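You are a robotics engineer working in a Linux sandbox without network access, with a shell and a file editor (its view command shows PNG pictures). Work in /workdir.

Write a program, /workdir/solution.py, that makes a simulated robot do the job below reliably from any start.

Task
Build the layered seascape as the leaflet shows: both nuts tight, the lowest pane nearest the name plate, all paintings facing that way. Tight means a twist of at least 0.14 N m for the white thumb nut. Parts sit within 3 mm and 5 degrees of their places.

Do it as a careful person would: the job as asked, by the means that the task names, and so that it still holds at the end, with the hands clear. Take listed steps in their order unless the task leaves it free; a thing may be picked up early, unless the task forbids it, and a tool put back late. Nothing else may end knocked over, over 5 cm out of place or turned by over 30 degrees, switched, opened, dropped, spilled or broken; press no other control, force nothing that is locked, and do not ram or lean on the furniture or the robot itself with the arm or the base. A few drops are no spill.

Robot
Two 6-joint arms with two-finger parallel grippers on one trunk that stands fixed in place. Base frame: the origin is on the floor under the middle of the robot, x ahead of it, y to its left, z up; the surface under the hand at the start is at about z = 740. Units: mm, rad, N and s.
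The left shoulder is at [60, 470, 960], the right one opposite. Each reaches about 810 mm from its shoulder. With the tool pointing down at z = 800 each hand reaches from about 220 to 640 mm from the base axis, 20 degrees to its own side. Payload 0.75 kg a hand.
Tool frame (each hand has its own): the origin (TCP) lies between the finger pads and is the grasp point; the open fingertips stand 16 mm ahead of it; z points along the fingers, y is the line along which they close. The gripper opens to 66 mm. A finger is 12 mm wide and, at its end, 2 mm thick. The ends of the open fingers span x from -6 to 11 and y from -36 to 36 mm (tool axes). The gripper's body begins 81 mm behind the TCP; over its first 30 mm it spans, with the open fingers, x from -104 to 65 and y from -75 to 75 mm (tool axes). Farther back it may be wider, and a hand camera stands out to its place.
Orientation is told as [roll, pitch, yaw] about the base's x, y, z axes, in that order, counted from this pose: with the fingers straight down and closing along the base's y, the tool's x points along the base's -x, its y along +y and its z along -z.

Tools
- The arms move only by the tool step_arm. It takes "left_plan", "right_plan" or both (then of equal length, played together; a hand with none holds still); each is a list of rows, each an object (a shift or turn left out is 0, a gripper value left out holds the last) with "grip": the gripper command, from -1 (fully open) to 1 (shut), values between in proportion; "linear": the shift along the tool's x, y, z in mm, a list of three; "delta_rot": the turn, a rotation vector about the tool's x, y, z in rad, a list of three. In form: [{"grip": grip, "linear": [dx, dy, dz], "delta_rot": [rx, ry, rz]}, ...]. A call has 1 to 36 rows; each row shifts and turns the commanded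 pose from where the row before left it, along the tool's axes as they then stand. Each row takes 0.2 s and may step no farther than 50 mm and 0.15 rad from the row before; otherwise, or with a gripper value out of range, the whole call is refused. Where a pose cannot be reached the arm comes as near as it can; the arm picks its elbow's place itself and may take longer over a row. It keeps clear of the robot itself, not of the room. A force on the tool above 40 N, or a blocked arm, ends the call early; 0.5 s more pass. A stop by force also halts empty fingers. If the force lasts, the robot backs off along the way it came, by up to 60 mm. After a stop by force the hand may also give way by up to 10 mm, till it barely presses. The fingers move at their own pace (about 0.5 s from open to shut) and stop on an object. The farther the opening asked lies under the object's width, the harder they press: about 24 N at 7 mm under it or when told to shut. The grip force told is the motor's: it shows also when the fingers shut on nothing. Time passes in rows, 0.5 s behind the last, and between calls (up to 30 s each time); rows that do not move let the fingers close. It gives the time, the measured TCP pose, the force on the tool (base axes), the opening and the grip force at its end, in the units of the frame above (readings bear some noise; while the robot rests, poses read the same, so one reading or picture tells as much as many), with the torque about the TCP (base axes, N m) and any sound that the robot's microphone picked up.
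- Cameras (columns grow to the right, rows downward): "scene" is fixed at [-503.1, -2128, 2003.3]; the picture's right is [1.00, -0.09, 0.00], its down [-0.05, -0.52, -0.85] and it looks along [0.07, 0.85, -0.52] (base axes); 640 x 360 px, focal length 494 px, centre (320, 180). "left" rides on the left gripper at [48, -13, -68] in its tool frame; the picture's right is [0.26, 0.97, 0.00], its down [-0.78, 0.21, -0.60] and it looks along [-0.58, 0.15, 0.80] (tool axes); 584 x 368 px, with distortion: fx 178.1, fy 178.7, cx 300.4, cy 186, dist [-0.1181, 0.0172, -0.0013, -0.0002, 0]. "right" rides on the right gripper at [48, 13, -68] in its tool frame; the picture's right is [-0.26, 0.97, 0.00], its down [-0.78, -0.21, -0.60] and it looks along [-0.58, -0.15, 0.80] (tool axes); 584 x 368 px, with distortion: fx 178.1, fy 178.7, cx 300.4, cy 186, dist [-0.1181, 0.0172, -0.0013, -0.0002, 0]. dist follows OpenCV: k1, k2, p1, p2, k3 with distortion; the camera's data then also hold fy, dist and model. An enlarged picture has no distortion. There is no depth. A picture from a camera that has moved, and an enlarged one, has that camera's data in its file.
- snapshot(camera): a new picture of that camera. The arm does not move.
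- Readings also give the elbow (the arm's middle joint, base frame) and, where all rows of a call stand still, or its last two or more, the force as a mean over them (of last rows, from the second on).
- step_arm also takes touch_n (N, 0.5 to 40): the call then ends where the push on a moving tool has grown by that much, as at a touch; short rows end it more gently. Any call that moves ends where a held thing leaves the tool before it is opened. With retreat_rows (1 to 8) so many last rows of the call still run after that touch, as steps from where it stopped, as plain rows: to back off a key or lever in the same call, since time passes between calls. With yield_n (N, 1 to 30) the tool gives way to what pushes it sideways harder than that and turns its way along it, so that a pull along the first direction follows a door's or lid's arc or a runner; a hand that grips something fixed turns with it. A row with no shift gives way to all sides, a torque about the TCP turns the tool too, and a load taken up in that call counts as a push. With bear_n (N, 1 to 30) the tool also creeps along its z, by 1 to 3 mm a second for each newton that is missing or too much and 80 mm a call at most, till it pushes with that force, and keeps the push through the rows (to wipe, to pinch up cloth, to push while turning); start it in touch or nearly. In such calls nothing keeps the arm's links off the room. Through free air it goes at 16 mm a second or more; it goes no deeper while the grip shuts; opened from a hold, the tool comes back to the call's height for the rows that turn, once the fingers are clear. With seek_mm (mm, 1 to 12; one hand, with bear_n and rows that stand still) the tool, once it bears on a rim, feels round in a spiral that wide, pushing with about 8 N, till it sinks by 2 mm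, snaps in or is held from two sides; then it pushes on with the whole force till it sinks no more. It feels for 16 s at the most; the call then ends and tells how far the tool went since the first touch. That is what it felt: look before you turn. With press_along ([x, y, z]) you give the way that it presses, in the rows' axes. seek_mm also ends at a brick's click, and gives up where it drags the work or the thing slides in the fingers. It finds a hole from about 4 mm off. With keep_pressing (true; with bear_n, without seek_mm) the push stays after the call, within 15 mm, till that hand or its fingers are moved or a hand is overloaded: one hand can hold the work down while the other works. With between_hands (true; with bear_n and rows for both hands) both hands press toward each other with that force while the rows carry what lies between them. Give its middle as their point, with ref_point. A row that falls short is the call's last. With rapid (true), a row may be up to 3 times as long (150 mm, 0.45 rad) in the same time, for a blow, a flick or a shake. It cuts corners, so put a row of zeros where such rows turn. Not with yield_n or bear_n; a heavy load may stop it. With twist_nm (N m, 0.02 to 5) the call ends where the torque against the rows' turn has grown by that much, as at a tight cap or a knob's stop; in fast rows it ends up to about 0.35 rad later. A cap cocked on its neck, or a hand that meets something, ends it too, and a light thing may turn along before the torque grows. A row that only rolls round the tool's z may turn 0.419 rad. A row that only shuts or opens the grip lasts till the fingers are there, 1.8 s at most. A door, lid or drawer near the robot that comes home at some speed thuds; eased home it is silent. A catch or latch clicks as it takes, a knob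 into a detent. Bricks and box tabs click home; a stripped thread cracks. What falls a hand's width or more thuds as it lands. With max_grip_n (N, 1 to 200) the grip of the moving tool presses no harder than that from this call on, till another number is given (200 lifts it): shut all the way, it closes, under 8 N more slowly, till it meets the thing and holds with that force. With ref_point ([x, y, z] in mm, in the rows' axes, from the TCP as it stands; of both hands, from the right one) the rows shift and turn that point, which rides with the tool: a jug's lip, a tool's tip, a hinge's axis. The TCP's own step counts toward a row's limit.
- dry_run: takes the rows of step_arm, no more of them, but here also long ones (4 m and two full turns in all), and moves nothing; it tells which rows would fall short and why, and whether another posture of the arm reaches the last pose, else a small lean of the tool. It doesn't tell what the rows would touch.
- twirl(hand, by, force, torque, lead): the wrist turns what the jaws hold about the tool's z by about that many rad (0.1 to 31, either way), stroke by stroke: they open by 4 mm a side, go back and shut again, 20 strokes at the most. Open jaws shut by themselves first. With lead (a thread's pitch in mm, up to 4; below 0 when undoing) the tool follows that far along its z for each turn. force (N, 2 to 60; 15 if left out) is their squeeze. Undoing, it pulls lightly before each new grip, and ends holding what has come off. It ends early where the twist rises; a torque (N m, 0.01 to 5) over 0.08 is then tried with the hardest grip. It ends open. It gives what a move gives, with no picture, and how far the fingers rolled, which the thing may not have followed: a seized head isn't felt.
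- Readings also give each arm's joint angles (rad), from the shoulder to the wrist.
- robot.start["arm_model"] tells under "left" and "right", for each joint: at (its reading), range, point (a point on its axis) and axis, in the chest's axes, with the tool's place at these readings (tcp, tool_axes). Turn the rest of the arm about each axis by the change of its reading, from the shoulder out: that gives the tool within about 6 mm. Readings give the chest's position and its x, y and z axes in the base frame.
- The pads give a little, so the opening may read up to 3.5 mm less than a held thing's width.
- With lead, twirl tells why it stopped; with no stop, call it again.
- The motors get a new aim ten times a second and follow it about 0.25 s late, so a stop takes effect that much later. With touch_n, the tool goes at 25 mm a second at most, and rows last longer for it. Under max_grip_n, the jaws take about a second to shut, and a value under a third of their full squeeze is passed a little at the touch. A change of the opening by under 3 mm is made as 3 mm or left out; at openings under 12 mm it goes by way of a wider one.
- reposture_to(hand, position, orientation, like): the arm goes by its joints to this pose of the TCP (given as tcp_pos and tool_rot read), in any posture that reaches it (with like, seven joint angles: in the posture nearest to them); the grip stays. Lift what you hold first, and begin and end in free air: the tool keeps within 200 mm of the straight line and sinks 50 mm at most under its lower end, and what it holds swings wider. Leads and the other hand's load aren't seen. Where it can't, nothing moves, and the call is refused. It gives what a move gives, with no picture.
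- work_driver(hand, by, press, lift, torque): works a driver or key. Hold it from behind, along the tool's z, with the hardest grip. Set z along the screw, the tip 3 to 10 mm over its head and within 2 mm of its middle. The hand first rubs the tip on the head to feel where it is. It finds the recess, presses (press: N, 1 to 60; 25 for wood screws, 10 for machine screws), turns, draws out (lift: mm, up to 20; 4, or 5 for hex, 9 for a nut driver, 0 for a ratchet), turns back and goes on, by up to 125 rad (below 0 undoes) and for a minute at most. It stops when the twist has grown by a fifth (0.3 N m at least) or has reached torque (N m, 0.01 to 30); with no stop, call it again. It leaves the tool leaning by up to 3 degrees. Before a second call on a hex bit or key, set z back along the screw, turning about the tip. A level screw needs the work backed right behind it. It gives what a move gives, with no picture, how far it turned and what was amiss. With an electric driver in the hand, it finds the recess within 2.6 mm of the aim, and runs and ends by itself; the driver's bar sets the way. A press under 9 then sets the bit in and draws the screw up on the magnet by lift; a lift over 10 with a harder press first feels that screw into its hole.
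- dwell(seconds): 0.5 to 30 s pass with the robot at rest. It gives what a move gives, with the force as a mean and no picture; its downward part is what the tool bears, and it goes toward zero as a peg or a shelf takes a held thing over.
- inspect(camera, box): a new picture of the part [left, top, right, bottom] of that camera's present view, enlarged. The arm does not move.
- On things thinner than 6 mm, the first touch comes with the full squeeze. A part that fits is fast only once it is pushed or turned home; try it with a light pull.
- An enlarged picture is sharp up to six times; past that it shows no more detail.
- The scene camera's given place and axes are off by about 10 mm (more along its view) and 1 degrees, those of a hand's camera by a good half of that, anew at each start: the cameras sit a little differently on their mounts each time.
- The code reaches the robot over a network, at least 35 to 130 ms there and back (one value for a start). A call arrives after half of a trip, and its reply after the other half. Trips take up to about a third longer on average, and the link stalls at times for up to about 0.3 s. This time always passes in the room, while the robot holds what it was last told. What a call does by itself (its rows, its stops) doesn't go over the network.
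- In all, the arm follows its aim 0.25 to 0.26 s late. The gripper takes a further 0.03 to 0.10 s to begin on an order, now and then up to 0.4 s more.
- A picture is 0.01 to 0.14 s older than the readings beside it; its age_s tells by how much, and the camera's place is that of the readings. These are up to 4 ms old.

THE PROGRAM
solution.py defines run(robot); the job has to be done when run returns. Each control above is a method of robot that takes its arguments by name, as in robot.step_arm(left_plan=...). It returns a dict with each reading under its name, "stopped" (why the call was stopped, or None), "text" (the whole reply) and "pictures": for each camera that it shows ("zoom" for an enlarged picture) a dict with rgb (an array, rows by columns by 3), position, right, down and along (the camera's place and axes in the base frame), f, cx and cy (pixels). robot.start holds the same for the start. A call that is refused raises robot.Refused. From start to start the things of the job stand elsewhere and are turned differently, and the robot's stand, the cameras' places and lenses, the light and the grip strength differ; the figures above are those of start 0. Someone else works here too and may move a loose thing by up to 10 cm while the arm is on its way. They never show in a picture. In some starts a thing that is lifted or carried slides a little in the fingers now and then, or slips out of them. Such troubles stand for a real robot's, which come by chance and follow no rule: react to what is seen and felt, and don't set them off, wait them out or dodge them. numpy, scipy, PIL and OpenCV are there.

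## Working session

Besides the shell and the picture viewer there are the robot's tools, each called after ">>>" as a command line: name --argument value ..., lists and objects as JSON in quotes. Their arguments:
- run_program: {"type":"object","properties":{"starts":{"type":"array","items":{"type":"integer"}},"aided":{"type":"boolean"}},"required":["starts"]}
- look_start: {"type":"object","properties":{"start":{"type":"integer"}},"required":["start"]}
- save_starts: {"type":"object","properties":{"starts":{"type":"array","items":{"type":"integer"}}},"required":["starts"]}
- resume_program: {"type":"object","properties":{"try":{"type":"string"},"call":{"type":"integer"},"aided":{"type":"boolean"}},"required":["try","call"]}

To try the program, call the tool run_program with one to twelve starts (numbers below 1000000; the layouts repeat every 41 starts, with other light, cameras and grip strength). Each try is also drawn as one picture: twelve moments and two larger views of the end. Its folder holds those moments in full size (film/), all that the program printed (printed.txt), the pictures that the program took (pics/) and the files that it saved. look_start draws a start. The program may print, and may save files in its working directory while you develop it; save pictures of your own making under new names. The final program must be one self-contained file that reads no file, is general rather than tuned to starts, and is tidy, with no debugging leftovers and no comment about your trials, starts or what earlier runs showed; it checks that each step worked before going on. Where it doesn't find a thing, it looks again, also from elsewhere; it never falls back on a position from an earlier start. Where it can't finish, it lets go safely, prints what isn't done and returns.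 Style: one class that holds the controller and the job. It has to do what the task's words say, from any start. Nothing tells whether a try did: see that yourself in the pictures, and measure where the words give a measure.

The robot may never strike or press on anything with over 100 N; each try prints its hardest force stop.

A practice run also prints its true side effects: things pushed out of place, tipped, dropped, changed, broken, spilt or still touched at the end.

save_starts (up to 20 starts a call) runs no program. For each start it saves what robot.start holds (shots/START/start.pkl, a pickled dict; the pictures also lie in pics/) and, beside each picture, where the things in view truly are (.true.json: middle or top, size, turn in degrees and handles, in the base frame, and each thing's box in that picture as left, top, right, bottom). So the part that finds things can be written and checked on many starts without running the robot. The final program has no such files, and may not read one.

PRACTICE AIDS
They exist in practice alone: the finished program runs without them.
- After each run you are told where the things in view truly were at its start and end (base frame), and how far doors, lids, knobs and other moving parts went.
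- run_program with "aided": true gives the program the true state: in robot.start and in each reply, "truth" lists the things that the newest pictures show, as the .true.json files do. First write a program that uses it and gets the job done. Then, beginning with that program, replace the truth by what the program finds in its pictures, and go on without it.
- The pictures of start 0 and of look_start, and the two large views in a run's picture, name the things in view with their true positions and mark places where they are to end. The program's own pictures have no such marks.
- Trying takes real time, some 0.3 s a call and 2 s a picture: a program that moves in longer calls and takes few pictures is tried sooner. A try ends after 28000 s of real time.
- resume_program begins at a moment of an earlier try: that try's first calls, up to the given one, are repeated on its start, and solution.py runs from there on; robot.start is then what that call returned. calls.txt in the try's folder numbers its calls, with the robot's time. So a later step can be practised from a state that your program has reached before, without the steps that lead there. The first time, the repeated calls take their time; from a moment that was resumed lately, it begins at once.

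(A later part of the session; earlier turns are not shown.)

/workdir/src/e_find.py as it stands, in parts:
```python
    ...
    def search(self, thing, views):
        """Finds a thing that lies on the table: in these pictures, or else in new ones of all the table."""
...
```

```bash
cd /workdir; cat src/d_motion.py; cat src/e_find.py
```

```text
    # ------------------------------------------------------------ motion

    def lag(self, hand, q, way):
        """How far the aim must lead each joint, against its weight and its friction."""
        weight, trim = weight_torques(hand, q), self.arms[hand].trim
        friction = JOINT_FRICTION + 0.00155 * abs(weight) * [0, 1, 0, 0, 0, 0]
        return weight * JOINT_GIVE + way * friction + (trim[0] * (1 - way) + trim[1] * (1 + way)) / 2

    def aim_for(self, hand, q, way):
        return np.clip(q + self.lag(hand, q, way), AIM_LOW, AIM_HIGH)

    def sync(self, hand):
        """Sets the aim outright, in free air; rows only tell how it changes."""
        arm = self.arms[hand]
        aim = self.aim_for(hand, arm.q, 0)
        M = forward(hand, aim) @ DOWN
        try:
            reply = self.call("reposture_to", hand=hand, position=M[:3, 3].tolist(),
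                              orientation=Rotation.from_matrix(M[:3, :3]).as_euler("xyz").tolist(),
                              like=list(self.reply[hand + "_joint angles"]))
        except self.robot.Refused:
            return
        arm.aim, arm.way, arm.synced = aim, np.zeros(6), not reply["stopped"]

    def play(self, hand, rows, aim):
        """Plays rows that end at this aim. False after a stop or a shortfall, which leave the arm where it is."""
        arm = self.arms[hand]
        arm.aim = aim
        for first in range(0, len(rows), 36):
            reply = self.call("step_arm", **{hand + "_plan": rows[first:first + 36]})
            short = "out of reach" in reply["text"]
            if short:
                arm.failed.append(forward(hand, aim))
            if short or reply["stopped"]:
                arm.aim, arm.way, arm.synced = self.aim_for(hand, arm.q, 0), np.zeros(6), False
            for name, each in self.arms.items():
                if each.held is not None and not self.holding(name, each.held):
                    raise LookupError(f"the {each.held.name} has left the fingers")
            if short or reply["stopped"]:
                return False
        return True

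    def drive(self, hand, path, pace=1.0, free=True, grip=None, swings=None):
        """Moves through these joint readings. In free air, learns from where the arm comes to rest.

        swings are turns of the wrist's joints that are laid over the last stretch.
        """
        arm = self.arms[hand]
        q, aims = arm.q, [arm.aim]
        for target in path:
            way = np.where(abs(target - q) > WORTH_TURNING, np.sign(target - q), arm.way)
            if (way != arm.way)[1:3].any():
                aims.append(self.aim_for(hand, q, way))
            aims.append(self.aim_for(hand, target, way))
            q, arm.way = target, way
        if swings is not None:
            arm.way[3:] = 0
            shares = np.minimum(np.linspace(0.1, 1.3, len(swings)), 1)[:, None]
            aims[-1:] = (aims[-2] + shares * (self.aim_for(hand, q, arm.way) - aims[-2])
                         + swings + np.sign(swings.round(4)) * JOINT_FRICTION)
        rows = [row for a, b in itertools.pairwise(aims) for row in rows_between(hand, a, b, pace)]
        if grip is not None:
            rows[0]["grip"] = grip
        arrived = self.play(hand, rows + [{}], aims[-1])
        if arrived and free:
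            learnt = np.where([arm.way <= 0, arm.way > 0], 0.3, 0.1) * np.clip(q - arm.q, -0.02, 0.02)
            arm.trim = np.clip(arm.trim + learnt, -0.02, 0.02)
        return arrived

    def glide(self, hand, poses, **options):
        """Moves the tool through these poses, straight from each to the next."""
        path = np.vstack([line(a, b) for a, b in itertools.pairwise([self.tool(hand), *poses])])
        return self.drive(hand, self.joints(hand, path), **options)

    def lower(self, hand, goal, sway=(0, 0)):
        """A short step that may meet something; false if the tool stays above the goal.

        The wrist meanwhile sways the held thing in shrinking loops, so far along and across itself.
        """
        if any(sway):
            wrist, thing = carry(goal, -200 * Z), goal @ self.arms[hand].held.pose
            angles = np.arange(18) * pi / 2
            loops = np.c_[np.cos(angles), np.sin(angles)] * sway * np.r_[np.linspace(1.1, 0.3, 17), 0][:, None]
            lever = thing[:3, 3] - wrist
            turns = np.cross(lever, loops @ thing[:3, :2].T) / (lever @ lever)
            swings = backward(hand, pose(turns, wrist) @ move(-wrist) @ goal) - backward(hand, goal)
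            arrived = self.drive(hand, self.joints(hand, goal[None]), free=False, swings=swings)
        else:
            arrived = self.glide(hand, [goal], pace=0.3, free=False)
        return arrived and (self.tool(hand) - goal)[2, 3] < 3.5

    def obstacles(self, *skip):
        """Points on all things that stand on the table or the base, but these."""
        return np.vstack([np.empty((0, 3))] + [
            carry(self.frame(thing), thing.shape.cloud) for thing in self.things
            if self.known(thing) and not isinstance(thing.carrier, str) and not any(thing is s for s in skip)])

    def around(self, hand):
        """Points on everything that this hand must not touch on its way."""
        other = self.arms[OTHER[hand]]
        load = [] if other.held is None else [carry(other.held.pose, other.held.shape.cloud)]
        return np.vstack([self.obstacles(), carry(self.tool(OTHER[hand]), np.vstack([HAND_CLOUD] + load))])

    def ground(self, points):
        """Height of the felt, the table or the robot's stand under these points, or of what may lie far out."""
        if not self.known(self.board):
            return FLOOR + 130 + 0 * points[..., 0]
        beyond = (abs(carry(inv(self.frame(self.board)), points)[..., :2]) - [275, 380]).max(-1)
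        table = np.where(beyond < 0, FLOOR, TABLE + np.clip((beyond - 40) / 5, 0, 60))
        return np.where(points[..., 0] < 182, 862, table)

    def clearance(self, tools, opening, points, load=None):
        """Least gap round a hand at each of these poses; load holds the corners of what it carries."""
        solids = hand_solids(opening) + ([] if load is None else [load])
        corners = carry(tools, np.vstack(solids))
        gaps = (corners[..., 2] - self.ground(corners)).min(1) + 5
        hulls = [planes_of(corners).astype(np.float32) for corners in solids]
        for number, tool in enumerate(tools):
            local = carry(inv(tool), points).astype(np.float32)
            local = local[(abs(local[:, :2]) < 160).all(1) & (local[:, 2] < 170)]
            for planes in hulls:
                gaps[number] = (planes[:, :3] @ local.T + planes[:, 3:]).max(0).min(initial=gaps[number])
        return gaps

    def travel(self, hand, goal, grip=None):
        """Goes to a pose in free air, over whatever is in the way."""
        if not self.arms[hand].synced:
            self.sync(hand)
        held = self.arms[hand].held
        load = None if held is None else carry(held.pose, held.shape.corners)
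        opening = self.opening(hand) if grip is None else max(self.opening(hand), 33 * (1 - grip))
        start, points, best = self.tool(hand), self.around(hand), (-np.inf, None)
        for rise in (None, 0, 25, 50, 80, 110, 150, 200):
            if rise is None:
                path = self.joints(hand, np.array([goal]))
            else:
                top = max(start[2, 3], goal[2, 3]) + rise
                up, down = (within_reach(hand, move((top - M[2, 3]) * Z) @ M) for M in (start, goal))
                path = self.joints(hand, np.vstack([line(start, up, 60), [down], line(down, goal, 60)]))
            dense = np.vstack([np.linspace(a, b, 2 + int(abs(b - a).max() / 0.04))
                               for a, b in itertools.pairwise([self.arms[hand].q, *path])])
            gaps = self.clearance(self.tool(hand, dense), opening, points, load)
            moved = np.r_[0, np.cumsum(norm(np.diff(self.tool(hand, dense)[:, :3, 3], axis=0), axis=1))]
            wanted = np.minimum(18, np.minimum(gaps[0] + 0.1 * moved, gaps[-1] + 0.1 * (moved[-1] - moved)) - 2)
            if (gaps - wanted).min() > best[0]:
                best = (gaps - wanted).min(), path
            if best[0] >= 0:
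                break
        return self.drive(hand, best[1], pace=1.0 if held is None else 0.8, grip=grip)

    def withdraw(self, hand):
        """Takes the hand out of the other one's way."""
        rest = flat(300, 330 * SIDE[hand], 0, 1000) @ DOWN
        if norm(self.tool(hand)[:3, 3] - rest[:3, 3]) > 30:
            self.travel(hand, rest)

    def grip(self, hand, opening):
        """Sets the opening; 0 is the full squeeze."""
        self.play(hand, [{"grip": grip_for(opening)}], self.arms[hand].aim)

    def roll(self, hand, goal, opening=None, pace=1.0):
        """Turns the last joint alone to this roll. Before a new opening, the other joints are set at rest."""
        arm = self.arms[hand]
        aim, rows = arm.aim, []
        if opening is not None:
            aim, arm.way = self.aim_for(hand, arm.q, 0), np.zeros(6)
            rows = rows_between(hand, arm.aim, aim) + [{"grip": grip_for(opening)}]
        angle = goal + SIDE[hand] * aim[5]
        count = int(abs(angle) / 0.41 / pace) + 1
        rows += [{"delta_rot": [0, 0, angle / count]}] * count
        return self.play(hand, rows, np.r_[aim[:5], -SIDE[hand] * goal])

    def roll_at(self, hand, M):
        """How far the last joint is rolled with the tool at M."""
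        return -SIDE[hand] * self.joints(hand, M)[5]

    def twist_felt(self, hand):
        """The torque against a clockwise roll."""
        return -reading_pose(self.reply, hand)[:3, 2] @ self.reply[hand + "_moment"]

    def wound_back(self, hand, M):
        """The turn about the upright that leaves a tool at M a full stroke to roll."""
        return spin(Z, STROKE + self.roll_at(hand, M))

    def lookout(self, target, distance, toward, points):
        """An empty hand and a pose, clear of the points, from which its camera sees the target about that way."""
        leans = radians([[x, y, 0] for x in range(-60, 61, 12) for y in range(-60, 61, 12) if np.hypot(x, y) < 65])
        turns = (pose(leans)[:, None] @ spin(Z, np.arange(12) * pi / 6) @ DOWN).reshape(-1, 4, 4)
        turns, ranges = np.tile(turns, (3, 1, 1)), np.repeat([1, 1.3, 1.7], len(turns))
        rays = carry(turns, CLEAR_RAY)
        eyes = target - distance * ranges[:, None] * rays
        blocked = np.zeros(len(eyes), bool)
        for thing in filter(self.known, self.things):
            back = inv(self.frame(thing))
            blocked |= hidden(thing.shape.outer, carry(back, target), carry(back, eyes)) & ~hidden(
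                thing.shape.outer, carry(back, target), carry(back, target - rays))
        options = []
        for hand, arm in self.arms.items():
            tools = move(eyes - carry(turns, arm.wide.mount[:3, 3])) @ turns
            cost = (self.effort(hand, tools) + 0.4 * norm(backward(hand, tools) - arm.q, axis=1) + 3 * ranges
                    + 6 * norm(rays - toward / norm(toward), axis=1) + np.where(blocked, np.inf, 0))
            for batch in np.argsort(cost)[:600].reshape(-1, 20) if arm.held is None else ():
                free = batch[np.isfinite(cost[batch]) & (self.clearance(tools[batch], 66, points) > 20)]
                if len(free):
                    options.append((cost[free[0]], hand, tools[free[0]]))
                    break
        return min(options, key=lambda option: option[0])[1:] if options else None

    def view_from(self, target, distance, toward=-Z, points=None):
        """Takes the camera of an empty hand to where it sees this point, and gives its picture."""
        found = self.lookout(target, distance, toward, self.obstacles())
        if found is None:
            return None
        hand, tool = found
        self.make_room(hand, tool)
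        self.travel(hand, tool, grip=-1)
        return self.photograph(hand, points)

    def make_room(self, hand, tool):
        """Withdraws the other hand if it is empty and near this one's way."""
        gap = min(SIDE[hand] * (M - self.tool(OTHER[hand]))[1, 3] for M in (tool, self.tool(hand)))
        if gap < 300 and self.arms[OTHER[hand]].held is None:
            self.withdraw(OTHER[hand])

    # ------------------------------------------------------------ finding things

    def top_view(self, views, height):
        """Log colours of the plane at this height as seen from above, and where they are known."""
        points = np.dstack([GRID, np.full(GRID.shape[:2], height)])
        layers, weights = [], []
        for view in views:
            camera, lens = self.camera(view), self.lens(view)
            local = carry(inv(camera), points)
            coarse = local[1::3, 1::3]
            shown = in_sight(view, coarse.reshape(-1, 3), lens, self.blockers(view, None))
            shown = cv2.resize(shown.reshape(coarse.shape[:2]).astype(np.uint8), GRID.shape[1::-1])
            feather = np.clip(cv2.distanceTransform(shown, cv2.DIST_L2, 3) / 6 - 0.3, 0, 1)
            steep = (camera[2, 3] - height) / norm(local, axis=2)
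            weights.append(feather * steep ** 8 * (steep > 0.4))
            layers.append(np.log(sample(view.image, project(view, local, lens)) + 10))
        layers, weights = np.array(layers), np.array(weights)[..., None]
        total = weights.sum(0) + 1e-9
        rough = (layers * weights).sum(0) / total
        for layer, weight in zip(layers, weights[..., 0]):
            if (weight > 0.05).any():
                layer -= np.median((layer - rough)[weight > 0.05], axis=0)
        return (layers * weights).sum(0) / total, total[..., 0] > 1e-4

    def match(self, thing, views, poses, shift, yaw, tilt=0.003):
        """Takes the thing to lie about at whichever of these poses the pictures bear out best, if any.

        Of several pictures, all are tried once more with what the clearest one shows.
        """
        former, best = thing.pose, (-np.inf, None)
        for M in poses:
            for _ in views[:2]:
                thing.pose, spread, fits = M, resting(M, shift, yaw, tilt), []
                for view in views:
                    fit = self.sight(view, thing.shape, lambda _: M, self.blockers(view, thing), spread)
                    if self.telling(view, thing, fit):
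                        fits.append((fit.size, fit.share - 0.5, self.camera(view) @ fit.pose))
                if not fits:
                    break
                found = max(fits, key=lambda fit: fit[0] * fit[1])[2]
                M, merit = found if tilt > 0.01 else slid(M, found), sum(size * share for size, share, _ in fits)
                if merit > max(best[0], (thing.least_share - 0.4) * sum(size for size, _, _ in fits)):
                    best = merit, M
        if best[1] is None:
            thing.pose = former
            return False
        self.put(thing, None, best[1], resting(best[1], 1.5 * shift, yaw, tilt))
        return any([self.see(view, thing) for view in views])

    def survey(self):
        """Pictures of the whole table from high up, in postures that also tell the arms' errors."""
        views = []
        for hand in SIDE:
            self.withdraw(hand)
        for hand, side in SIDE.items():
            if self.arms[hand].held is None:
                for x, y, z, yaw, ahead, out in SURVEY:
                    lean = radians([out * side, -ahead, 0])
                    self.travel(hand, pose(lean, (x, y * side, z)) @ spin(Z, radians(yaw * side)) @ DOWN, grip=-1)
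                    views.append(self.photograph(hand))
                self.see_fingers(*views[-len(SURVEY):])
                self.withdraw(hand)
        return views

    def base_spots(self, views):
        """Each picture with the poses at which it alone shows something like the base."""
        for view in views:
            logs, known = self.top_view([view], FLOOR + DECK)
            for _, x, y, yaw in patches(np.clip(warmth(logs), 0, 1), known, (165, 165), 22, np.arange(6) * pi / 12, 1):
                yield from ((view, M) for M in flat(x, y, yaw + np.arange(4) * pi / 2))

    def clearest(self, tries):
        """A picture and a clear fit of the base in it, if any; each try is a picture and a pose to start from."""
        base, former, best = self.base, self.base.pose, (0, None)
        for view, M in tries:
            for _ in range(2):
                base.pose = M
                fit = self.sight(view, base.shape, lambda _: M, self.blockers(view, base), resting(M, 8, 0.12))
                base.pose = former
                if self.telling(view, base, fit):
                    merit, M = np.sqrt(fit.size) * (fit.share - base.least_share - 0.15), self.camera(view) @ fit.pose
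                    best = (merit, (view, fit)) if merit > best[0] else best
            if best[0] > 1.2:
                break
        return best[1]

    def find_base(self, views, *guesses):
        """Finds the base, but for a half turn; gives the hand of each picture that shows it.

        Till then the arms may disagree by centimetres, so a hand's first picture of it is searched all round.
        """
        base, hands = self.base, []
        base.pose, tries = None, itertools.chain(itertools.product(views, guesses), self.base_spots(views))
        while found := self.clearest(tries):
            view, fit = found
            self.attend(view.hand, view.q)
            if not hands:
                M = self.camera(view) @ fit.pose
                self.put(base, None, flat(*M[:2, 3], yaw_of(M)), resting(M, 30, 0.12))
            self.absorb(view, functools.partial(self.frame, base), fit)
            hands.append(view.hand)
            views = sorted((other for other in views if other is not view), key=lambda other: other.hand not in hands)
            around = move(35 * carry(spin(Z, np.arange(6) * pi / 3), X)) @ base.pose
            tries = [(view, base.pose) for view in views]
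            tries += [(view, M) for view in views if view.hand not in hands for M in around]
        return hands

    def find_name_plate(self):
        """Turns the base's frame so that the name plate is toward its -x."""
        y, z = np.meshgrid(np.linspace(-1, 1, 15), np.linspace(5, 11, 4))
        patch = np.stack([np.full(y.size, -92), y.ravel(), z.ravel()], 1)
        for turn in sorted((0, pi), key=lambda turn: -np.cos(yaw_of(self.base.pose) + turn)) * 2:
            face = self.base.pose @ spin(Z, turn)
            view = self.view_from(carry(face, (-92, 0, 12)), 170, face[:3, 0] - Z)
            if view is None or not self.see(view, self.base, resting(self.base.pose, 2, 0.01)):
                continue
            tones = []
            for points in (patch * [1, 26, 1], patch * [1, 25, 1] + 62 * np.outer(np.sign(y), Y)):
                local = carry(inv(self.camera(view)) @ self.base.pose @ spin(Z, turn), points)
                local = local[in_sight(view, local, self.lens(view), self.blockers(view, None))]
                if len(local) > 15:
                    colours = sample(view.image, project(view, local, self.lens(view))[None])
                    tones.append(np.median(warmth(np.log(colours + 10))))
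            if len(tones) == 2 and tones[1] > 0.25 and not 0.45 < tones[0] / tones[1] < 0.7:
                half = spin(Z, turn + pi * (tones[0] > 0.6 * tones[1]))
                self.base.pose = self.base.pose @ half
                self.cov[self.base.block] = adjoint(half) @ self.cov[self.base.block]
                self.cov[:, self.base.block] = self.cov[:, self.base.block] @ adjoint(half).T
                return
        raise RuntimeError("the name plate can't be seen")

    def find_board(self, views):
        logs, known = self.top_view(views, FLOOR + 4)
        M = find_board(warmth(logs), known)
        self.put(self.board, None, M, resting(M, 4, 0.015))
        self.put(self.leaflet, self.board, LEAFLET_ON_BOARD, 0)
        for pane, (x, y) in zip(self.panes, HOLDERS):
            pane.origin = self.board, flat(x, y, -pi / 2, 0)
            self.put(pane, *pane.origin, IN_HOLDER + LEANING)
        return sum(bool(self.see(view, self.board)) for view in views) >= 3

    def spots(self, thing, views):
        """Where the pictures show something like this thing, on the table or else on the base: x, y, yaw, height."""
        points = np.dstack([GRID, 0 * GRID[..., 0]])
        local = carry(inv(self.frame(self.board)), points)
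        on_table = (local[..., 0] > -305) & (abs(local[..., 1]) < np.where(local[..., 0] < 50, 480, 405))
        on_base = (abs(carry(inv(self.base.pose), points)[..., :2]) < 115).all(2)
        size = np.ptp(thing.shape.corners, axis=0)[:2] - 4
        yaws = radians([0, 45] if thing.kind == "nut" else np.arange(0, 180, 6))
        twins = [self.frame(other)[:2, 3] for other in self.things
                 if other is not thing and other.name == thing.name and self.known(other)]
        for height, area, least, count in ((0, on_table, 0.05, 5), (DECK, on_base, 0.2, 2),
                                           (DECK + RAIL_HEIGHT, on_base, 0.2, 2)):
            logs, known = self.top_view(views, FLOOR + height + 12)
            known = cv2.erode((known & area).astype(np.uint8), np.ones((5, 5))) > 0
            for contrast, x, y, yaw in patches(thing.feature(logs), known, size, 3 + size[1] / 3.5, yaws, count):
                if contrast > least and all(norm(twin - (x, y)) > 20 for twin in twins):
                    yield x, y, yaw, FLOOR + height

    def match_along(self, thing, view, tilt=0.003):
        """The notches of a rail and the lamps of the bar repeat: tries the loose part some of them farther along."""
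        if thing.kind in ("rail", "bar") and thing.carrier is None:
            self.match(thing, [view], thing.pose @ move(np.outer(np.arange(-4, 5), PITCH * X)), 1.5, 0.015, tilt)

    def examine(self, thing, x, y, yaw, height, tilt=0.003, toward=-Z):
        """Looks at a spot from near by; true if the thing lies there, in any way.

        A second match about the place found settles which side is up.
        """
        length = np.ptp(thing.shape.corners, axis=0).max()
        spot, square = np.array([x, y, height]), box(-1, 1, -1, 1, 0, 0)
        view = self.view_from(spot + 12 * Z, 170 + length / 4, toward, spot + (35 + length / 4) * square)
        heights = {height} if height > FLOOR else set(np.minimum(self.ground(spot + 6 * square), FLOOR))
        for shift, turn in ((5, 0.12), (2.5, 0.04)):
            poses = []
            for roll, height in itertools.product(range(4), heights):
                turns = (0, pi) if thing.kind != "nut" else np.arange(12) * pi / 6 if roll == 1 else (0,)
                poses += [flat(x, y, yaw + more, height) @ lying(thing.shape, roll) for more in turns]
            if view is None or not self.match(thing, [view], move(60 * tilt * Z) @ poses, shift, turn, tilt):
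                return False
            self.match_along(thing, view, tilt)
            (x, y, _), yaw = carry(thing.pose, thing.shape.middle), yaw_of(thing.pose)
        return True

    def on_board(self, view, points):
        """The pixels of those of these points on the board that the picture shows."""
        points = carry(inv(self.camera(view)) @ self.frame(self.board), points)
        return project(view, points[in_sight(view, points, self.lens(view), [])], self.lens(view))

    def find_pane(self, pane, views, last):
        """Finds a pane that stands or has fallen near where it was last: first its main colour, then its edges.

        These may now be dim, with the painting under the glass.
        """
        def cover(poses):
            total = (np.minimum(carry(poses, shape.corners)[..., 2].min(1) - TABLE, 0) / 50
                     - (norm((poses - last)[:, :2, 3], axis=1) / 250) ** 2)
            for view, image in zip(views, images):
                M = inv(self.camera(view)) @ poses
                ray = carry(M, shape.middle)
                facing = (ray * M[:, :3, 1]).sum(1) / norm(ray, axis=1)
                inside, outside = (sample(image, project(view, carry(M, points), self.lens(view))).mean(1)
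                                   for points in (shape.painted, shape.border))
                total += abs(facing) * np.maximum(np.where(facing > 0, *(inside - 0.7 * outside).T) - 0.3, -0.1)
            return total

        shape, rng = pane.shape, np.random.default_rng(0)
        centre, shape.bold = move(shape.painted.mean(0)), 0.05
        felt = cloud(box(-260, 260, -370, 370, 0, 0), 20)
        images = [likeness(view, shape, self.on_board(view, felt), self.on_board(view, self.board.shape.cloud))
                  for view in views]
        x, y, yaw = rng.normal([*last[:2, 3], yaw_of(last)], [65, 65, 0.4], (4000, 3)).T
        poses = flat(x, y, yaw, FLOOR + rng.exponential(25, 4000)) @ spin(X, rng.uniform(-1.9, 1.9, 4000)) @ inv(centre)
        for size in np.geomspace(12, 1, 16):
            best = poses[np.argsort(-cover(poses))[:40]]
            steps = untwist(rng.normal(0, size * np.repeat([0.015, 0.7], 3), (20, 40, 6)))
            poses = np.vstack([best, *(best @ centre @ steps @ inv(centre))])
        pivots = move([shape.painted.mean(0), shape.middle])
        guesses = np.vstack([best[:1], best[0] @ pivots @ spin(X, pi) @ inv(pivots)])
        sunk = FLOOR - carry(guesses, shape.corners)[..., 2].min(1)
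        raised = (move(np.outer(sunk, Z)) @ guesses)[sunk > 3]
        return self.match(pane, views, [last, *guesses, *raised], 4, 0.06, 0.06)

    def search(self, thing, views):
        """Finds a thing that lies on the table: in these pictures, or else in new ones of all the table."""
        last = self.frame(thing) if self.known(thing) else None
        for tilt in (0.003, 0.003, 0.12):
            thing.pose = None
            if thing is self.base:
                if len(self.find_base(views, last)) >= 3:
                    return self.find_name_plate()
            elif thing.kind == "pane":
                if self.find_pane(thing, views, last):
                    return
            elif views and any(self.examine(thing, *spot, tilt, toward)
                               for toward in (-Z, 0.6 * X - Z) for spot in self.spots(thing, views)):
                return
            views = self.survey()
        raise RuntimeError(f"the {thing.name} can't be found")

    def locate(self, thing):
        """Looks from several sides at the place where a thing is missed, and then searches for it.

        A loose part may have rolled over, and a loose pane is easily mistaken for its neighbours.
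        """
        last, loose = self.frame(thing), thing.carrier is None and thing is not self.base
        top = np.r_[carry(last, thing.shape.middle)[:2], carry(last, thing.shape.cloud)[:, 2].max()]
        ways, distance, views = np.array([X, Y, -Y, -X]) - 2.5 * Z, 250, []
        if thing.kind == "pane":
            ways, distance = carry(spin(Z, yaw_of(last)), np.array([Y, -Y, Y + X, Y - X]) - 1.5 * Z), 190
            if loose:
                top[2], distance = (top[2] + FLOOR) / 2, 210
        elif loose and self.examine(thing, *top[:2], yaw_of(last), FLOOR):
            return
        for view in filter(None, (self.view_from(top, distance, way) for way in ways)):
            views.append(view)
            if loose:
                self.see(view, self.board)
            elif thing is self.base:
                if self.check(view, thing) or self.match(thing, views, [last], 6, 0.08):
                    return
            elif self.check(view, thing.carrier) and self.see(view, thing, ASKEW + self.unrest(thing)):
                return
        self.search(thing, views)
```

```bash
cd /workdir; cat src/f_plan.py; cat dev/hooks.py | head -120; cat dev/j1.py; cat dev/sum.sh
```

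```text
    # ------------------------------------------------------------ planning

    def effort(self, hand, M):
        """How awkward a pose is for the arm; infinite where it can't be reached."""
        q, length = backward(hand, M) - self.state[self.arms[hand].block[ZEROS]], stretch(hand, M)
        spare = np.minimum(q - JOINT_LOW, JOINT_HIGH - q).min(-1)
        cost = (np.maximum(length - 560, 0) / 20) ** 2 + (np.maximum(0.3 - spare, 0) / 0.17) ** 2
        for tool in self.arms[hand].failed:
            cost = cost + 5 * np.exp(-(((M - tool) / [0.4, 0.4, 0.4, 50]) ** 2).sum((-2, -1)))
        return np.where((length < REACH + 4) & (spare > 0) & (M[..., 0, 3] > 215), cost, np.inf)

    def efforts(self, hand, thing, poses):
        """How awkward each grasp of the thing is at each of these poses."""
        upward = (poses[:, None, 2:3] @ thing.grasps)[:, :, 0]
        steep, level = (0.5, 0.3) if thing.kind == "nut" else (0.3, 1)
        usable = np.nonzero((upward[..., 2] < -steep) & (abs(upward[..., 1]) < level))
        tools, pinch = poses[usable[0]] @ thing.grasps[usable[1]], carry(thing.grasps, PINCH)
        costs = np.full(upward.shape[:2], np.inf)
        costs[usable] = (np.maximum(self.effort(hand, tools), self.effort(hand, move(HOVER * Z) @ tools))
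                         + (np.arccos(np.minimum(-tools[:, 2, 2], 1)) / 0.8) ** 2
                         + 20 * abs(tools[:, 2, 1]) - 0.5 * tools[:, 2, 0])
        return costs + (norm(pinch[:, :2], axis=1) / 30) ** 2 + (pinch[:, 2] - pinch[:, 2].min()) / 3

    def stance(self, thing):
        """The pose in which the thing is taken, not below the ground.

        A pane has play in its slot: it is taken upright, or at the end of the arm's reach, leaning toward the robot.
        """
        M = self.frame(thing)
        if thing.kind == "pane" and isinstance(thing.carrier, Record):
            lean = np.clip((M[0, 3] - 625) / 500, 0, 0.07) * np.sign(M[0, 1])
            return M @ move(6 * Z) @ spin(X, lean - np.arctan2(M[2, 1], M[2, 2])) @ move(-6 * Z)
        if thing.kind == "pane":
            corners = carry(M, thing.shape.corners)
            return move((np.minimum(self.ground(corners), FLOOR) - corners[:, 2]).max(initial=0) * Z) @ M
        return M

    def hindrance(self, thing, tool, points):
        """The cost of what stands round a grasp, and the opening for it: where room is short, the fingers open less."""
        tools, best = move(np.outer([0, 15, HOVER], Z)) @ tool, (np.inf, None)
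        for spread in SPREAD * np.array((3, 2, 1, 0.5) if thing.kind == "pane" else (1, 0.5)):
            cost = cramp(self.clearance(tools, thing.width + spread, points).min())
            if cost < best[0]:
                best = cost, thing.width + spread
            if cost == 0:
                break
        return best

    def plan(self, thing, goals=None, extra=0, skip=()):
        """The best hand, grasp, opening and goal to take the thing, and in one go to one of these poses, if any."""
        start = self.stance(thing)
        costs = {hand: self.efforts(hand, thing, start[None]) + extra
                 + (0 if goals is None else self.efforts(hand, thing, goals)) for hand in SIDE if hand != thing.carrier}
        here = self.around(OTHER[thing.carrier]) if isinstance(thing.carrier, str) else self.obstacles(*skip)
        there, best = self.obstacles(thing, *skip), Record(cost=np.inf)
        for least, hand, number in sorted((least, hand, number) for hand in costs
                                          for number, least in enumerate(costs[hand].min(0))):
            if least >= best.cost:
                break
            grasp = thing.grasps[number]
            hindrance, opening = self.hindrance(thing, start @ grasp, here)
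            cost = costs[hand][:, number] + hindrance
            for goal in np.argsort(cost)[:40]:
                if cost[goal] < best.cost and goals is not None:
                    tools = move(np.outer([10, 25, 45], Z)) @ goals[goal] @ grasp
                    cost[goal] += cramp(self.clearance(tools, thing.width + SPREAD, there).min())
                if cost[goal] < best.cost:
                    best = Record(hand=hand, grasp=grasp, opening=opening, goal=goal, cost=cost[goal])
        return best

    def onward(self, thing, poses, goals, extra=0, hands=SIDE):
        """For each pose, the least effort of taking the thing from there to one of the goals."""
        return np.min([(self.efforts(hand, thing, poses) + (self.efforts(hand, thing, goals) + extra).min(0)).min(1)
                       for hand in hands], axis=0)

    def free_places(self, thing, avoid):
        """Poses on the felt where the thing can stand or a fallen nut can lie, and how much room it has at each."""
        def spread(rests, step):
            x, y = (a.ravel() for a in np.meshgrid(np.arange(-250, 50, step), np.arange(-340, 341, step)))
            return (flat(x, y, 0, 0)[:, None] @ rests.reshape(-1, 4, 4)).reshape(-1, 4, 4)
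        local = spread(spin(Z, np.arange(0, 2 * pi, pi / 2 if thing.kind == "nut" else pi / 6)), 40)
        if thing.kind == "nut" and self.frame(thing)[2, 2] < 0.5:
            sides = lying(thing.shape, 1) @ spin(Z, np.arange(3) * pi / 3)
            local = np.vstack([local, spread(spin(Z, np.arange(8) * pi / 4)[:, None] @ sides, 68),
                               spread(spin(Z, np.arange(4) * pi / 2) @ lying(thing.shape, 2), 68)])
        local = local[(abs(carry(local, thing.shape.corners)[..., :2]) < [268, 372]).all((1, 2))]
        poses = self.frame(self.board) @ local
        outline = carry(poses, np.unique(cloud(thing.shape.corners, 12) * [1, 1, 0], axis=0))[..., :2]
        room = KDTree(np.vstack([self.obstacles(thing), avoid])[:, :2]).query(outline)[0].min(1)
        return poses[room > 20], room[room > 20]

    def relay(self, thing, goals, extra, avoid):
        """A plan that takes the thing to a free place, from where it is easily taken on to one of the goals."""
        poses, room = self.free_places(thing, avoid)
        far = 150 - 120 * poses[:, 2, 2] + norm((poses - goals[0])[:, :2, 3], axis=1) / 20
        extra = np.minimum(extra, 100)
        later = np.minimum(self.onward(thing, poses, goals, extra), far) + (30 / room) ** 2
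        for _ in range(10):
            plan = self.plan(thing, poses, later[:, None])
            if plan.cost == np.inf:
                break
            plan.place = poses[plan.goal]
            rest, thing.pose = thing.pose, plan.place
            hindered = min(self.plan(thing, goals, extra).cost, far[plan.goal]) - later[plan.goal]
            thing.pose = rest
            if hindered < 1.5:
                break
            later[norm((poses - plan.place)[:, :3, 3], axis=1) < 1] += hindered
        return plan

    def scoop_way(self, pane, grasp, slope):
        """Tool poses: beside a lying pane, with the lower finger under its side, and raising that to this slope."""
        M = self.stance(pane)
        side = 60 * np.sign(grasp[0, 3]) * X
        rise = max(slope - np.arcsin(M[2, :3] @ side / 60), 0) * np.sign(side[0] * M[2, 1])
        raised = M @ move(-side) @ spin(Z, np.linspace(0, rise, 4)) @ move(side)
        edge, tool = carry(raised, side), raised[-1] @ grasp
        under = edge[0] + (SCOOP_OPENING - pane.width) / 2 * np.sign(tool[2, 1]) * tool[:3, 1]
        return move(np.vstack([under + M[:3, :3] @ (0.4 * side), under, edge[2:]]) - edge[-1]) @ tool

    def plan_scoop(self, pane, seat):
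        """The best hand, grasp and slope to take up a lying pane, and where to offer it to the other hand."""
        x, y, z, yaw, tilt = (a.ravel() for a in np.meshgrid(
            (330, 380), (-50, 0, 50), (930, 980), radians((-120, -90, -60, 60, 90, 120)), (-0.5, 0, 0.5)))
        meetings, options = flat(x, y, yaw, z) @ spin(Y, tilt), []
        for hand in SIDE:
            taking = self.onward(pane, meetings, seat[None], hands=[OTHER[hand]])
            for grasp in side_grasps(pane.shape.corners[:, 2].max()):
                low_wrist = np.maximum(1000 - carry(meetings @ grasp, -200 * Z)[:, 2], 0) / 50
                later = taking + self.effort(hand, meetings @ grasp) + low_wrist
                off_centre = abs(carry(grasp, PINCH) - pane.shape.middle) @ (0.5, 0, 0.03)
                for slope in radians((38, 48, 58)) if later.min() < np.inf else ():
                    way, meeting = self.scoop_way(pane, grasp, slope), meetings[later.argmin()]
                    cost = self.effort(hand, way).max() + later.min() + off_centre + 3 * slope
                    options.append(Record(cost=cost, hand=hand, grasp=grasp, slope=slope, way=way, meeting=meeting))
        points, best = self.obstacles(pane), Record(cost=np.inf)
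        for option in sorted(options, key=lambda option: option.cost):
            if option.cost < best.cost:
                tools = np.vstack([move([HOVER * Z]) @ option.way[0], option.way])
                gap = self.clearance(tools, SCOOP_OPENING, points).min()
                option.cost += cramp(gap) if gap > 2.5 else np.inf
                best = min(best, option, key=lambda option: option.cost)
        return best

    def way_home(self):
        """The base's poses from now till the hands reach its studs and slots from above."""
        def places(front, side):
            x, y = (a.ravel() for a in np.meshgrid(np.arange(front, -65, 15), np.arange(-side, side + 1, 15)))
            poses = np.vstack([way[-1:], self.frame(self.board) @ flat(x, y, 0, 0)])
            return poses, norm((poses - way[-1])[:, :2, 3], axis=1) / 100 + 1.5 * (np.arange(len(poses)) > 0)

        def spinning(thing, at):
            return np.min([(self.efforts(hand, thing, at) + upright_only(thing)).min(1) for hand in SIDE], axis=0)

        way = [self.base.pose]
        if abs(wrap(yaw_of(way[0]) - yaw_of(self.frame(self.board)))) > 0.35:
            poses, cost = places(-150, 60)
            way.append(poses[1 + np.argmin((cost + spinning(self.base, poses))[1:])])
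        poses, cost = places(-178, 75)
        for nut, side in zip(self.nuts, (1, -1)):
            cost += 2 * np.minimum(spinning(nut, poses @ nut_seats(side)[0]), 60)
        for number, pane in enumerate(self.panes):
            if pane.carrier is not self.base:
                cost += 0.5 * np.minimum(self.onward(pane, poses @ pane_seat(number), self.frame(pane)[None]), 60)
        return way + [poses[np.argmin(cost)]]


def traced(r):
    class T(SeascapeBuilder):
        def see(s, view, thing, motion=None):
            s.fits=[]; c0=inv(s.camera(view))@s.frame(thing); out=super().see(view,thing,motion); c1=inv(s.camera(view))@s.frame(thing)
            r.say('  see',thing.name,out,' '.join(f'{f.share:.2f}/{f.size:.0f}/{f.surprise:.1f}' if f else '-' for f in s.fits),'moved',pp(inv(c0)@c1),'pose',pp(thing.pose))
            if SHOW and out is not None: s.draw(view,thing)
            return out
        def draw(s,view,thing):
            if not hasattr(view,'ov'): view.ov=cv2.resize(view.image.clip(0,255).astype(np.uint8),None,fx=2,fy=2,interpolation=cv2.INTER_CUBIC); view.n=getattr(view,'n',r.n)
            e=visible_edges(view,thing.shape,inv(s.camera(view))@s.frame(thing),s.lens(view),s.blockers(view,thing))
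            if e is not None:
                for a in (e.pixels+.5)*2-.5: cv2.circle(view.ov,tuple(int(round(v*4)) for v in a),3,(255,0,255),-1,cv2.LINE_AA,2)
            cv2.imwrite(f'ov{view.n:03d}.jpg',view.ov[...,::-1])
        def photograph(s,*a,**k):
            v=super().photograph(*a,**k); v.n=r.n; s.tell(); return v
        def tell(s):
            old=s.__dict__.setdefault('told',set())
            for t in r.log[-1][2].get('truth') or []:
                key=f"{t['name']} {t['centre']} yaw {t.get('yaw')} z {t.get('foot_top_z')} "+' '.join(f'{k}={v}' for k,v in t.items() if k not in('name','centre','yaw','foot_top_z','size','box','handles','boxes'))
                if key not in old: old.add(key); r.say('    TRUE',key[:200])
        def sight(s,*a,**k):
            f=super().sight(*a,**k); s.__dict__.setdefault('fits',[]).append(f); return f
        def glide(s,hand,poses,**k):
            out=super().glide(hand,poses,**k); r.say('  glide',hand,out,'miss',(s.tool(hand)-poses[-1])[:3,3],degrees(twist(s.tool(hand)@inv(poses[-1]))[:3]),'F',s.reply[hand+'_wrist_force'],'op',s.opening(hand),s.rel(hand)); return out
        def rel(s,hand):
            t=s.arms[hand].held
            return '' if t is None or not s.known(s.base) else 'in base '+pp(inv(s.frame(s.base))@s.frame(t))
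        def travel(s,hand,goal,grip=None):
            out=super().travel(hand,goal,grip); r.say(' travel',hand,out,goal[:3,3],'miss',(s.tool(hand)-goal)[:3,3]); return out
        def grip(s,hand,opening):
            super().grip(hand,opening); r.say('  grip',hand,opening,'->',s.opening(hand),s.reply[hand+'_grasp_force'])
        def roll(s,hand,goal,opening=None,**k):
            out=super().roll(hand,goal,opening,**k); r.say('  roll',hand,round(goal,2),opening,'at',round(float(-SIDE[hand]*s.arms[hand].q[5]),2),'twist',round(float(s.twist_felt(hand)),3),'op',s.opening(hand),s.reply[hand+'_grasp_force'],'F',s.reply[hand+'_wrist_force'],'tool',carry(inv(s.frame(s.base)),s.tool(hand)[:3,3])); return out
        def plan(s,thing,*a,**k):
            p=super().plan(thing,*a,**k); r.say('PLAN',thing.name,p.cost<1e9 and (p.hand,int(p.goal),round(float(p.cost),1),p.opening,pp(p.grasp@DOWN))); return p
        def survey(s):
            s.surveys=getattr(s,'surveys',0)+1
            if s.surveys>MAXSURVEY: raise KeyboardInterrupt('dev survey limit')
            return super().survey()
        def mark(s,name):
            r.limit=s.reply['t']+STEPLIMIT
            d={k:v for k,v in s.__dict__.items() if k not in('robot','fits','pick')}
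            d['reply']={k:v for k,v in s.reply.items() if k!='pictures'}
            pickle.dump({k:v for k,v in _plain(d).items()},open(f'ck_{name}.pkl','wb')); r.say('MARK',name,'t',s.reply['t'])
    for name in ('pick','insert','release','locate','examine','match','find_name_plate','fetch','mount','drag','screw','review','post_watcher','set_down','home','stage','take_hold','entered','tighten','recover','search','make_way','straighten','true_up','turn_over','scoop','shove','find_pane','place','descend'):
        if hasattr(SeascapeBuilder,name):
            def wrap_(name=name,f=getattr(SeascapeBuilder,name)):
                def g(s,*a,**k):
                    r.say(name.upper(),*[getattr(x,'name',x) for x in a if isinstance(x,str) or hasattr(x,'name')]); out=f(s,*a,**k)
                    r.say(name.upper(),'->',pp(out) if isinstance(out,np.ndarray) and out.shape==(4,4) else out if isinstance(out,(bool,np.bool_,type(None))) else '..'); return out
                return g
            setattr(T,name,wrap_())
    return T(r)
SHOW=True; MAXSURVEY=2; STEPLIMIT=480
FEATS={'whiteness':whiteness,'brownness':brownness}
def _plain(d):
    import copy
    d=copy.deepcopy(d)
    for t in d['things']:
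        if hasattr(t,'feature'): t.feature=t.feature.__name__
    return d
def restore(B,path):
    d=pickle.load(open(path,'rb')); fresh=[dict(vars(t)) for t in B.things]; reply=B.reply
    B.__dict__.update(d); B.reply=reply
    for t,f in zip(B.things,fresh): t.__dict__.update({k:v for k,v in f.items() if k not in('pose','carrier') and not (t.kind=='base' and k in('shape','least_share'))}); t.shape.__dict__.setdefault('bold',0.12)
STEPS=[('found',lambda B:B.find_all()),('bar',lambda B:B.mount(B.bar,BAR_SEATS)),('rails',lambda B:B.fit_rails()),('near',lambda B:B.bring_base_near()),('nuts',lambda B:B.fit_nuts())]+[
  (n,lambda B,k=k:B.mount(B.panes[k],pane_seat(k)[None])) for k,n in enumerate(PANES)]+[('true',lambda B:B.true_up())]
def run(robot):
    import json,os
    r=Rec(robot); cfg=json.load(open('/workdir/cfg.json')); names=[n for n,_ in STEPS]; first=0
    try:
        if cfg.get('from'):
            r.start={**r.start,'pictures':pickle.load(open('/workdir/shots/0/start.pkl','rb'))['pictures']}
        B=traced(r)
        if cfg.get('from'):
            restore(B,f"/workdir/runs/{cfg['try']}/ck_{cfg['from']}.pkl"); first=names.index(cfg['from'])+1
        r.limit=r.start['t']+STEPLIMIT
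        for n,f in STEPS[first:names.index(cfg.get('to','sunset'))+1]: f(B); B.mark(n)
        for h in SIDE: B.withdraw(h)
    except (Exception,KeyboardInterrupt): traceback.print_exc(limit=-2); r.say(traceback.format_exc())
    finally: r.save()
#!/bin/sh
# one line per run: steps with tries
for d in /workdir/runs/$1_*; do printf "%s: " $(basename $d | sed 's/.*start//'); awk '/ MARK /{printf "%s@%d ", $3, $1} /ENTERED -> False/{printf "x"} /ENTERED -> True/{printf "+"} / RECOVER [a-z]/{printf "R(%d)",$1} / LOCATE [a-z]/{printf "L%s(%d)",substr($3,1,2),$1} /STOPPED/{printf "S(%d)",$1} /out of reach/{printf "O(%d)",$1} /SET_DOWN [a-z]/{printf "d"} /TAKE_HOLD -> False/{printf "t"} /SCREW -> False/{printf "N(%d)",$1} /SCREW -> True/{printf "n"}' $d/log.txt; echo; done
```

```bash
cd /workdir; cat > /tmp/t40.py <<'E'
import glob,re
from collections import Counter
c=Counter()
for f in sorted(glob.glob('runs/03[3-9]_start*/log.txt')):
    L=open(f).read().split('\n'); i=0
    while i<len(L):
        if ' ENTERED ' in L[i] and '->' not in L[i]:
            j=i+1
            while j<len(L) and 'ENTERED ->' not in L[j]: j+=1
            s=[l for l in L[i:j] if ' see ' in l and 'pane' in l]
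            if s and j<len(L):
                k=tuple(re.search(r'pane (\w+)',l).group(1) for l in s)+(L[j].split()[-1],)
                c[k]+=1
                if k[0]!='True': print(f,k,s[0][:110])
            i=j
        i+=1
print(c)
E
python3 /tmp/t40.py; cat /tmp/t34.py; sed -n 1,60p /tmp/t15.py; grep -n "PINCH" src/*.py | head
```

```text
runs/038_start492/log.txt ('False', 'True', 'False') 531   see sunset pane False 0.42/117/1.7 0.42/114/0.9 0.49/119/1.2 moved (-0.0,0.0,0.0|0.0,-0.0,-0.0) pose (-5
runs/038_start493/log.txt ('False', 'True', 'False') 485   see lighthouse pane False 0.25/102/0.5 0.26/104/0.5 0.46/141/2.5 moved (-0.0,0.0,0.0|-0.0,-0.0,0.0) pose
runs/039_start492/log.txt ('False', 'True', 'True') 560   see hill pane False 0.16/96/0.8 0.27/100/2.8 0.38/105/1.5 moved (-0.0,0.0,-0.0|-0.0,-0.0,0.0) pose (-61.
runs/039_start492/log.txt ('None', 'True', 'True') 626   see hill pane None - - - moved (0.0,0.0,0.0|0.0,-0.0,0.0) pose (-38.7,0.1,99.2|176.0,0.1,37.5)
runs/039_start492/log.txt ('None', 'True', 'True') 659   see hill pane None - - - moved (0.0,-0.0,0.0|-0.0,0.0,0.0) pose (-17.9,0.2,105.3|175.9,-0.1,37.9)
runs/039_start492/log.txt ('None', 'True', 'False') 692   see hill pane None - - - moved (-0.0,0.0,-0.0|-0.0,0.0,0.0) pose (-17.5,0.1,107.5|176.1,-0.0,37.1)
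runs/039_start492/log.txt ('None', 'True', 'True') 706   see hill pane None - - - moved (0.0,-0.0,0.0|0.0,0.0,0.0) pose (-25.2,1.6,105.9|172.6,-0.2,48.6)
runs/039_start504/log.txt ('False', 'True', 'False') 533   see sunset pane False 0.42/130/1.6 0.53/130/1.6 0.54/130/0.8 moved (-0.0,0.0,0.0|0.0,-0.0,0.0) pose (-56
Counter({('True', 'True', 'True'): 313, ('True', 'True', 'False'): 19, ('True', 'False', 'True'): 8, ('False', 'True', 'False'): 3, ('None', 'True', 'True'): 3, ('False', 'True', 'True'): 1, ('None', 'True', 'False'): 1})
exec(open('/tmp/t15.py').read().split("import copy\ndef h1")[0])
import copy, pickle
def h(n,B,d,a):
    if n>340 and n<360:
        d,a=copy.deepcopy((d,a)); B.__dict__.update(d)
        globals()['KEEP']=(B,a)
        p,V,last=a
        print(n,'last',pp(last))
        m=SeascapeBuilder.match
        def mm(s,thing,views,poses,*r):
            for M in poses:
                print(' cand',pp(M),carry(M,p.shape.middle).round())
                for v in views:
                    thing.pose=M
                    f=s.sight(v,thing.shape,lambda _:M,s.blockers(v,thing),resting(M,*r))
                    print('    ',None if f is None else (round(f.share,2),round(f.size),s.telling(v,thing,f),carry(s.camera(v)@f.pose,p.shape.middle).round()))
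            thing.pose=None
            return m(s,thing,views,poses,*r)
        SeascapeBuilder.match=mm
        print(B.find_pane(p,V,last))
        T=flat(347,317,-pi/2,758)@spin(X,radians(-104))@move(-p.shape.middle)
        T2=flat(347,317,-pi/2,758)@spin(X,radians(104))@move(-p.shape.middle)
        print(mm(B,p,V,[T,T2],4,0.06,0.06))
        SeascapeBuilder.match=m
        for i,v in enumerate(V):
            felt = cloud(box(-260, 260, -370, 370, 0, 0), 20)
            L=likeness(v, p.shape, B.on_board(v, felt), B.on_board(v, B.board.shape.cloud))
            im=np.hstack([v.image[...,::-1],np.dstack([L[...,0]*255,L[...,1]*255,L[...,1]*0])]).astype(np.uint8)
            cv2.imwrite(f'/tmp/lk{i}.png',im)
        cv2.imwrite('/tmp/lk.png',np.vstack([cv2.imread(f'/tmp/lk{i}.png') for i in range(len(V))]))
probe('038_start487',356,h,'find_pane')
B,(p,V,last)=KEEP
print(pp(p.pose), carry(p.pose,p.shape.middle))
t0=time.time(); pl=B.plan_scoop(p,B.frame(B.base)@pane_seat(1)); print(pl.cost, getattr(pl,'hand',None), time.time()-t0)
if pl.cost<np.inf: print(pp(pl.grasp), degrees(pl.slope), [pp(w) for w in pl.way])
exec(open('/workdir/dev/rp.py').read())
# run the logged program, but at chosen calls try the new code on the same state
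def probe(run,upto,hook,name):
    os.chdir('/tmp/w'); ns={}; exec(open(f'/workdir/runs/{run}/solution.py').read(),ns); R=Replay(run,upto); S=ns['SeascapeBuilder']; m=getattr(S,name); ns['SHOW']=False
    def f(s,*a,**k):
        import copy
        B=SeascapeBuilder.__new__(SeascapeBuilder); d={k:v for k,v in s.__dict__.items() if k not in('robot','fits','pick')}
        hook(R.n,B,d,a); return m(s,*a,**k)
    setattr(S,name,f)
    try: ns['run'](R)
    except Stop: pass
import copy
def h1(n,B,d,a):
    if a[0].kind=='nut' and n in(43,47,94) and a[3]==5:
        d,a=copy.deepcopy((d,a)); B.__dict__.update(d); t,V,P=a[:3]; rows=[]
        for M in P:
            t.pose=M; x=B.sight(V[0],t.shape,lambda _:M,B.blockers(V[0],t),resting(M,*a[3:])); rows.append((round(float(x.share),2),round(x.size)))
        print(n,rows)
def h2(n,B,d,a):
    if a[1].kind in('rail','bar') and a[1].carrier is None:
        d,a=copy.deepcopy((d,a)); B.__dict__.update(d); v,t=a; ok=B.check(v,t); M=t.pose; t0=time.time(); B.match_along(t,v); print(n,t.name,ok,pp(M),'->',pp(t.pose),f'{time.time()-t0:.1f}s')
if __name__=='__main__':
    probe('031_start346',95,h1,'match'); probe('031_start333',80,h2,'check')
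    for s in (330,338,367,352): probe(f'031_start{s}',126,h2,'check')
src/b_shapes.py:222:PINCH = np.array([3.0, 0, 9])               # where the pads bear
src/b_shapes.py:232:    pinch = PINCH - np.outer(lean == 0, PINCH * X / 2)
src/f_plan.py:18:        tools, pinch = poses[usable[0]] @ thing.grasps[usable[1]], carry(thing.grasps, PINCH)
src/f_plan.py:132:                off_centre = abs(carry(grasp, PINCH) - pane.shape.middle) @ (0.5, 0, 0.03)
src/g_skill.py:7:            return spread_about(move(-PINCH) @ thing.pose, SLIP)
```

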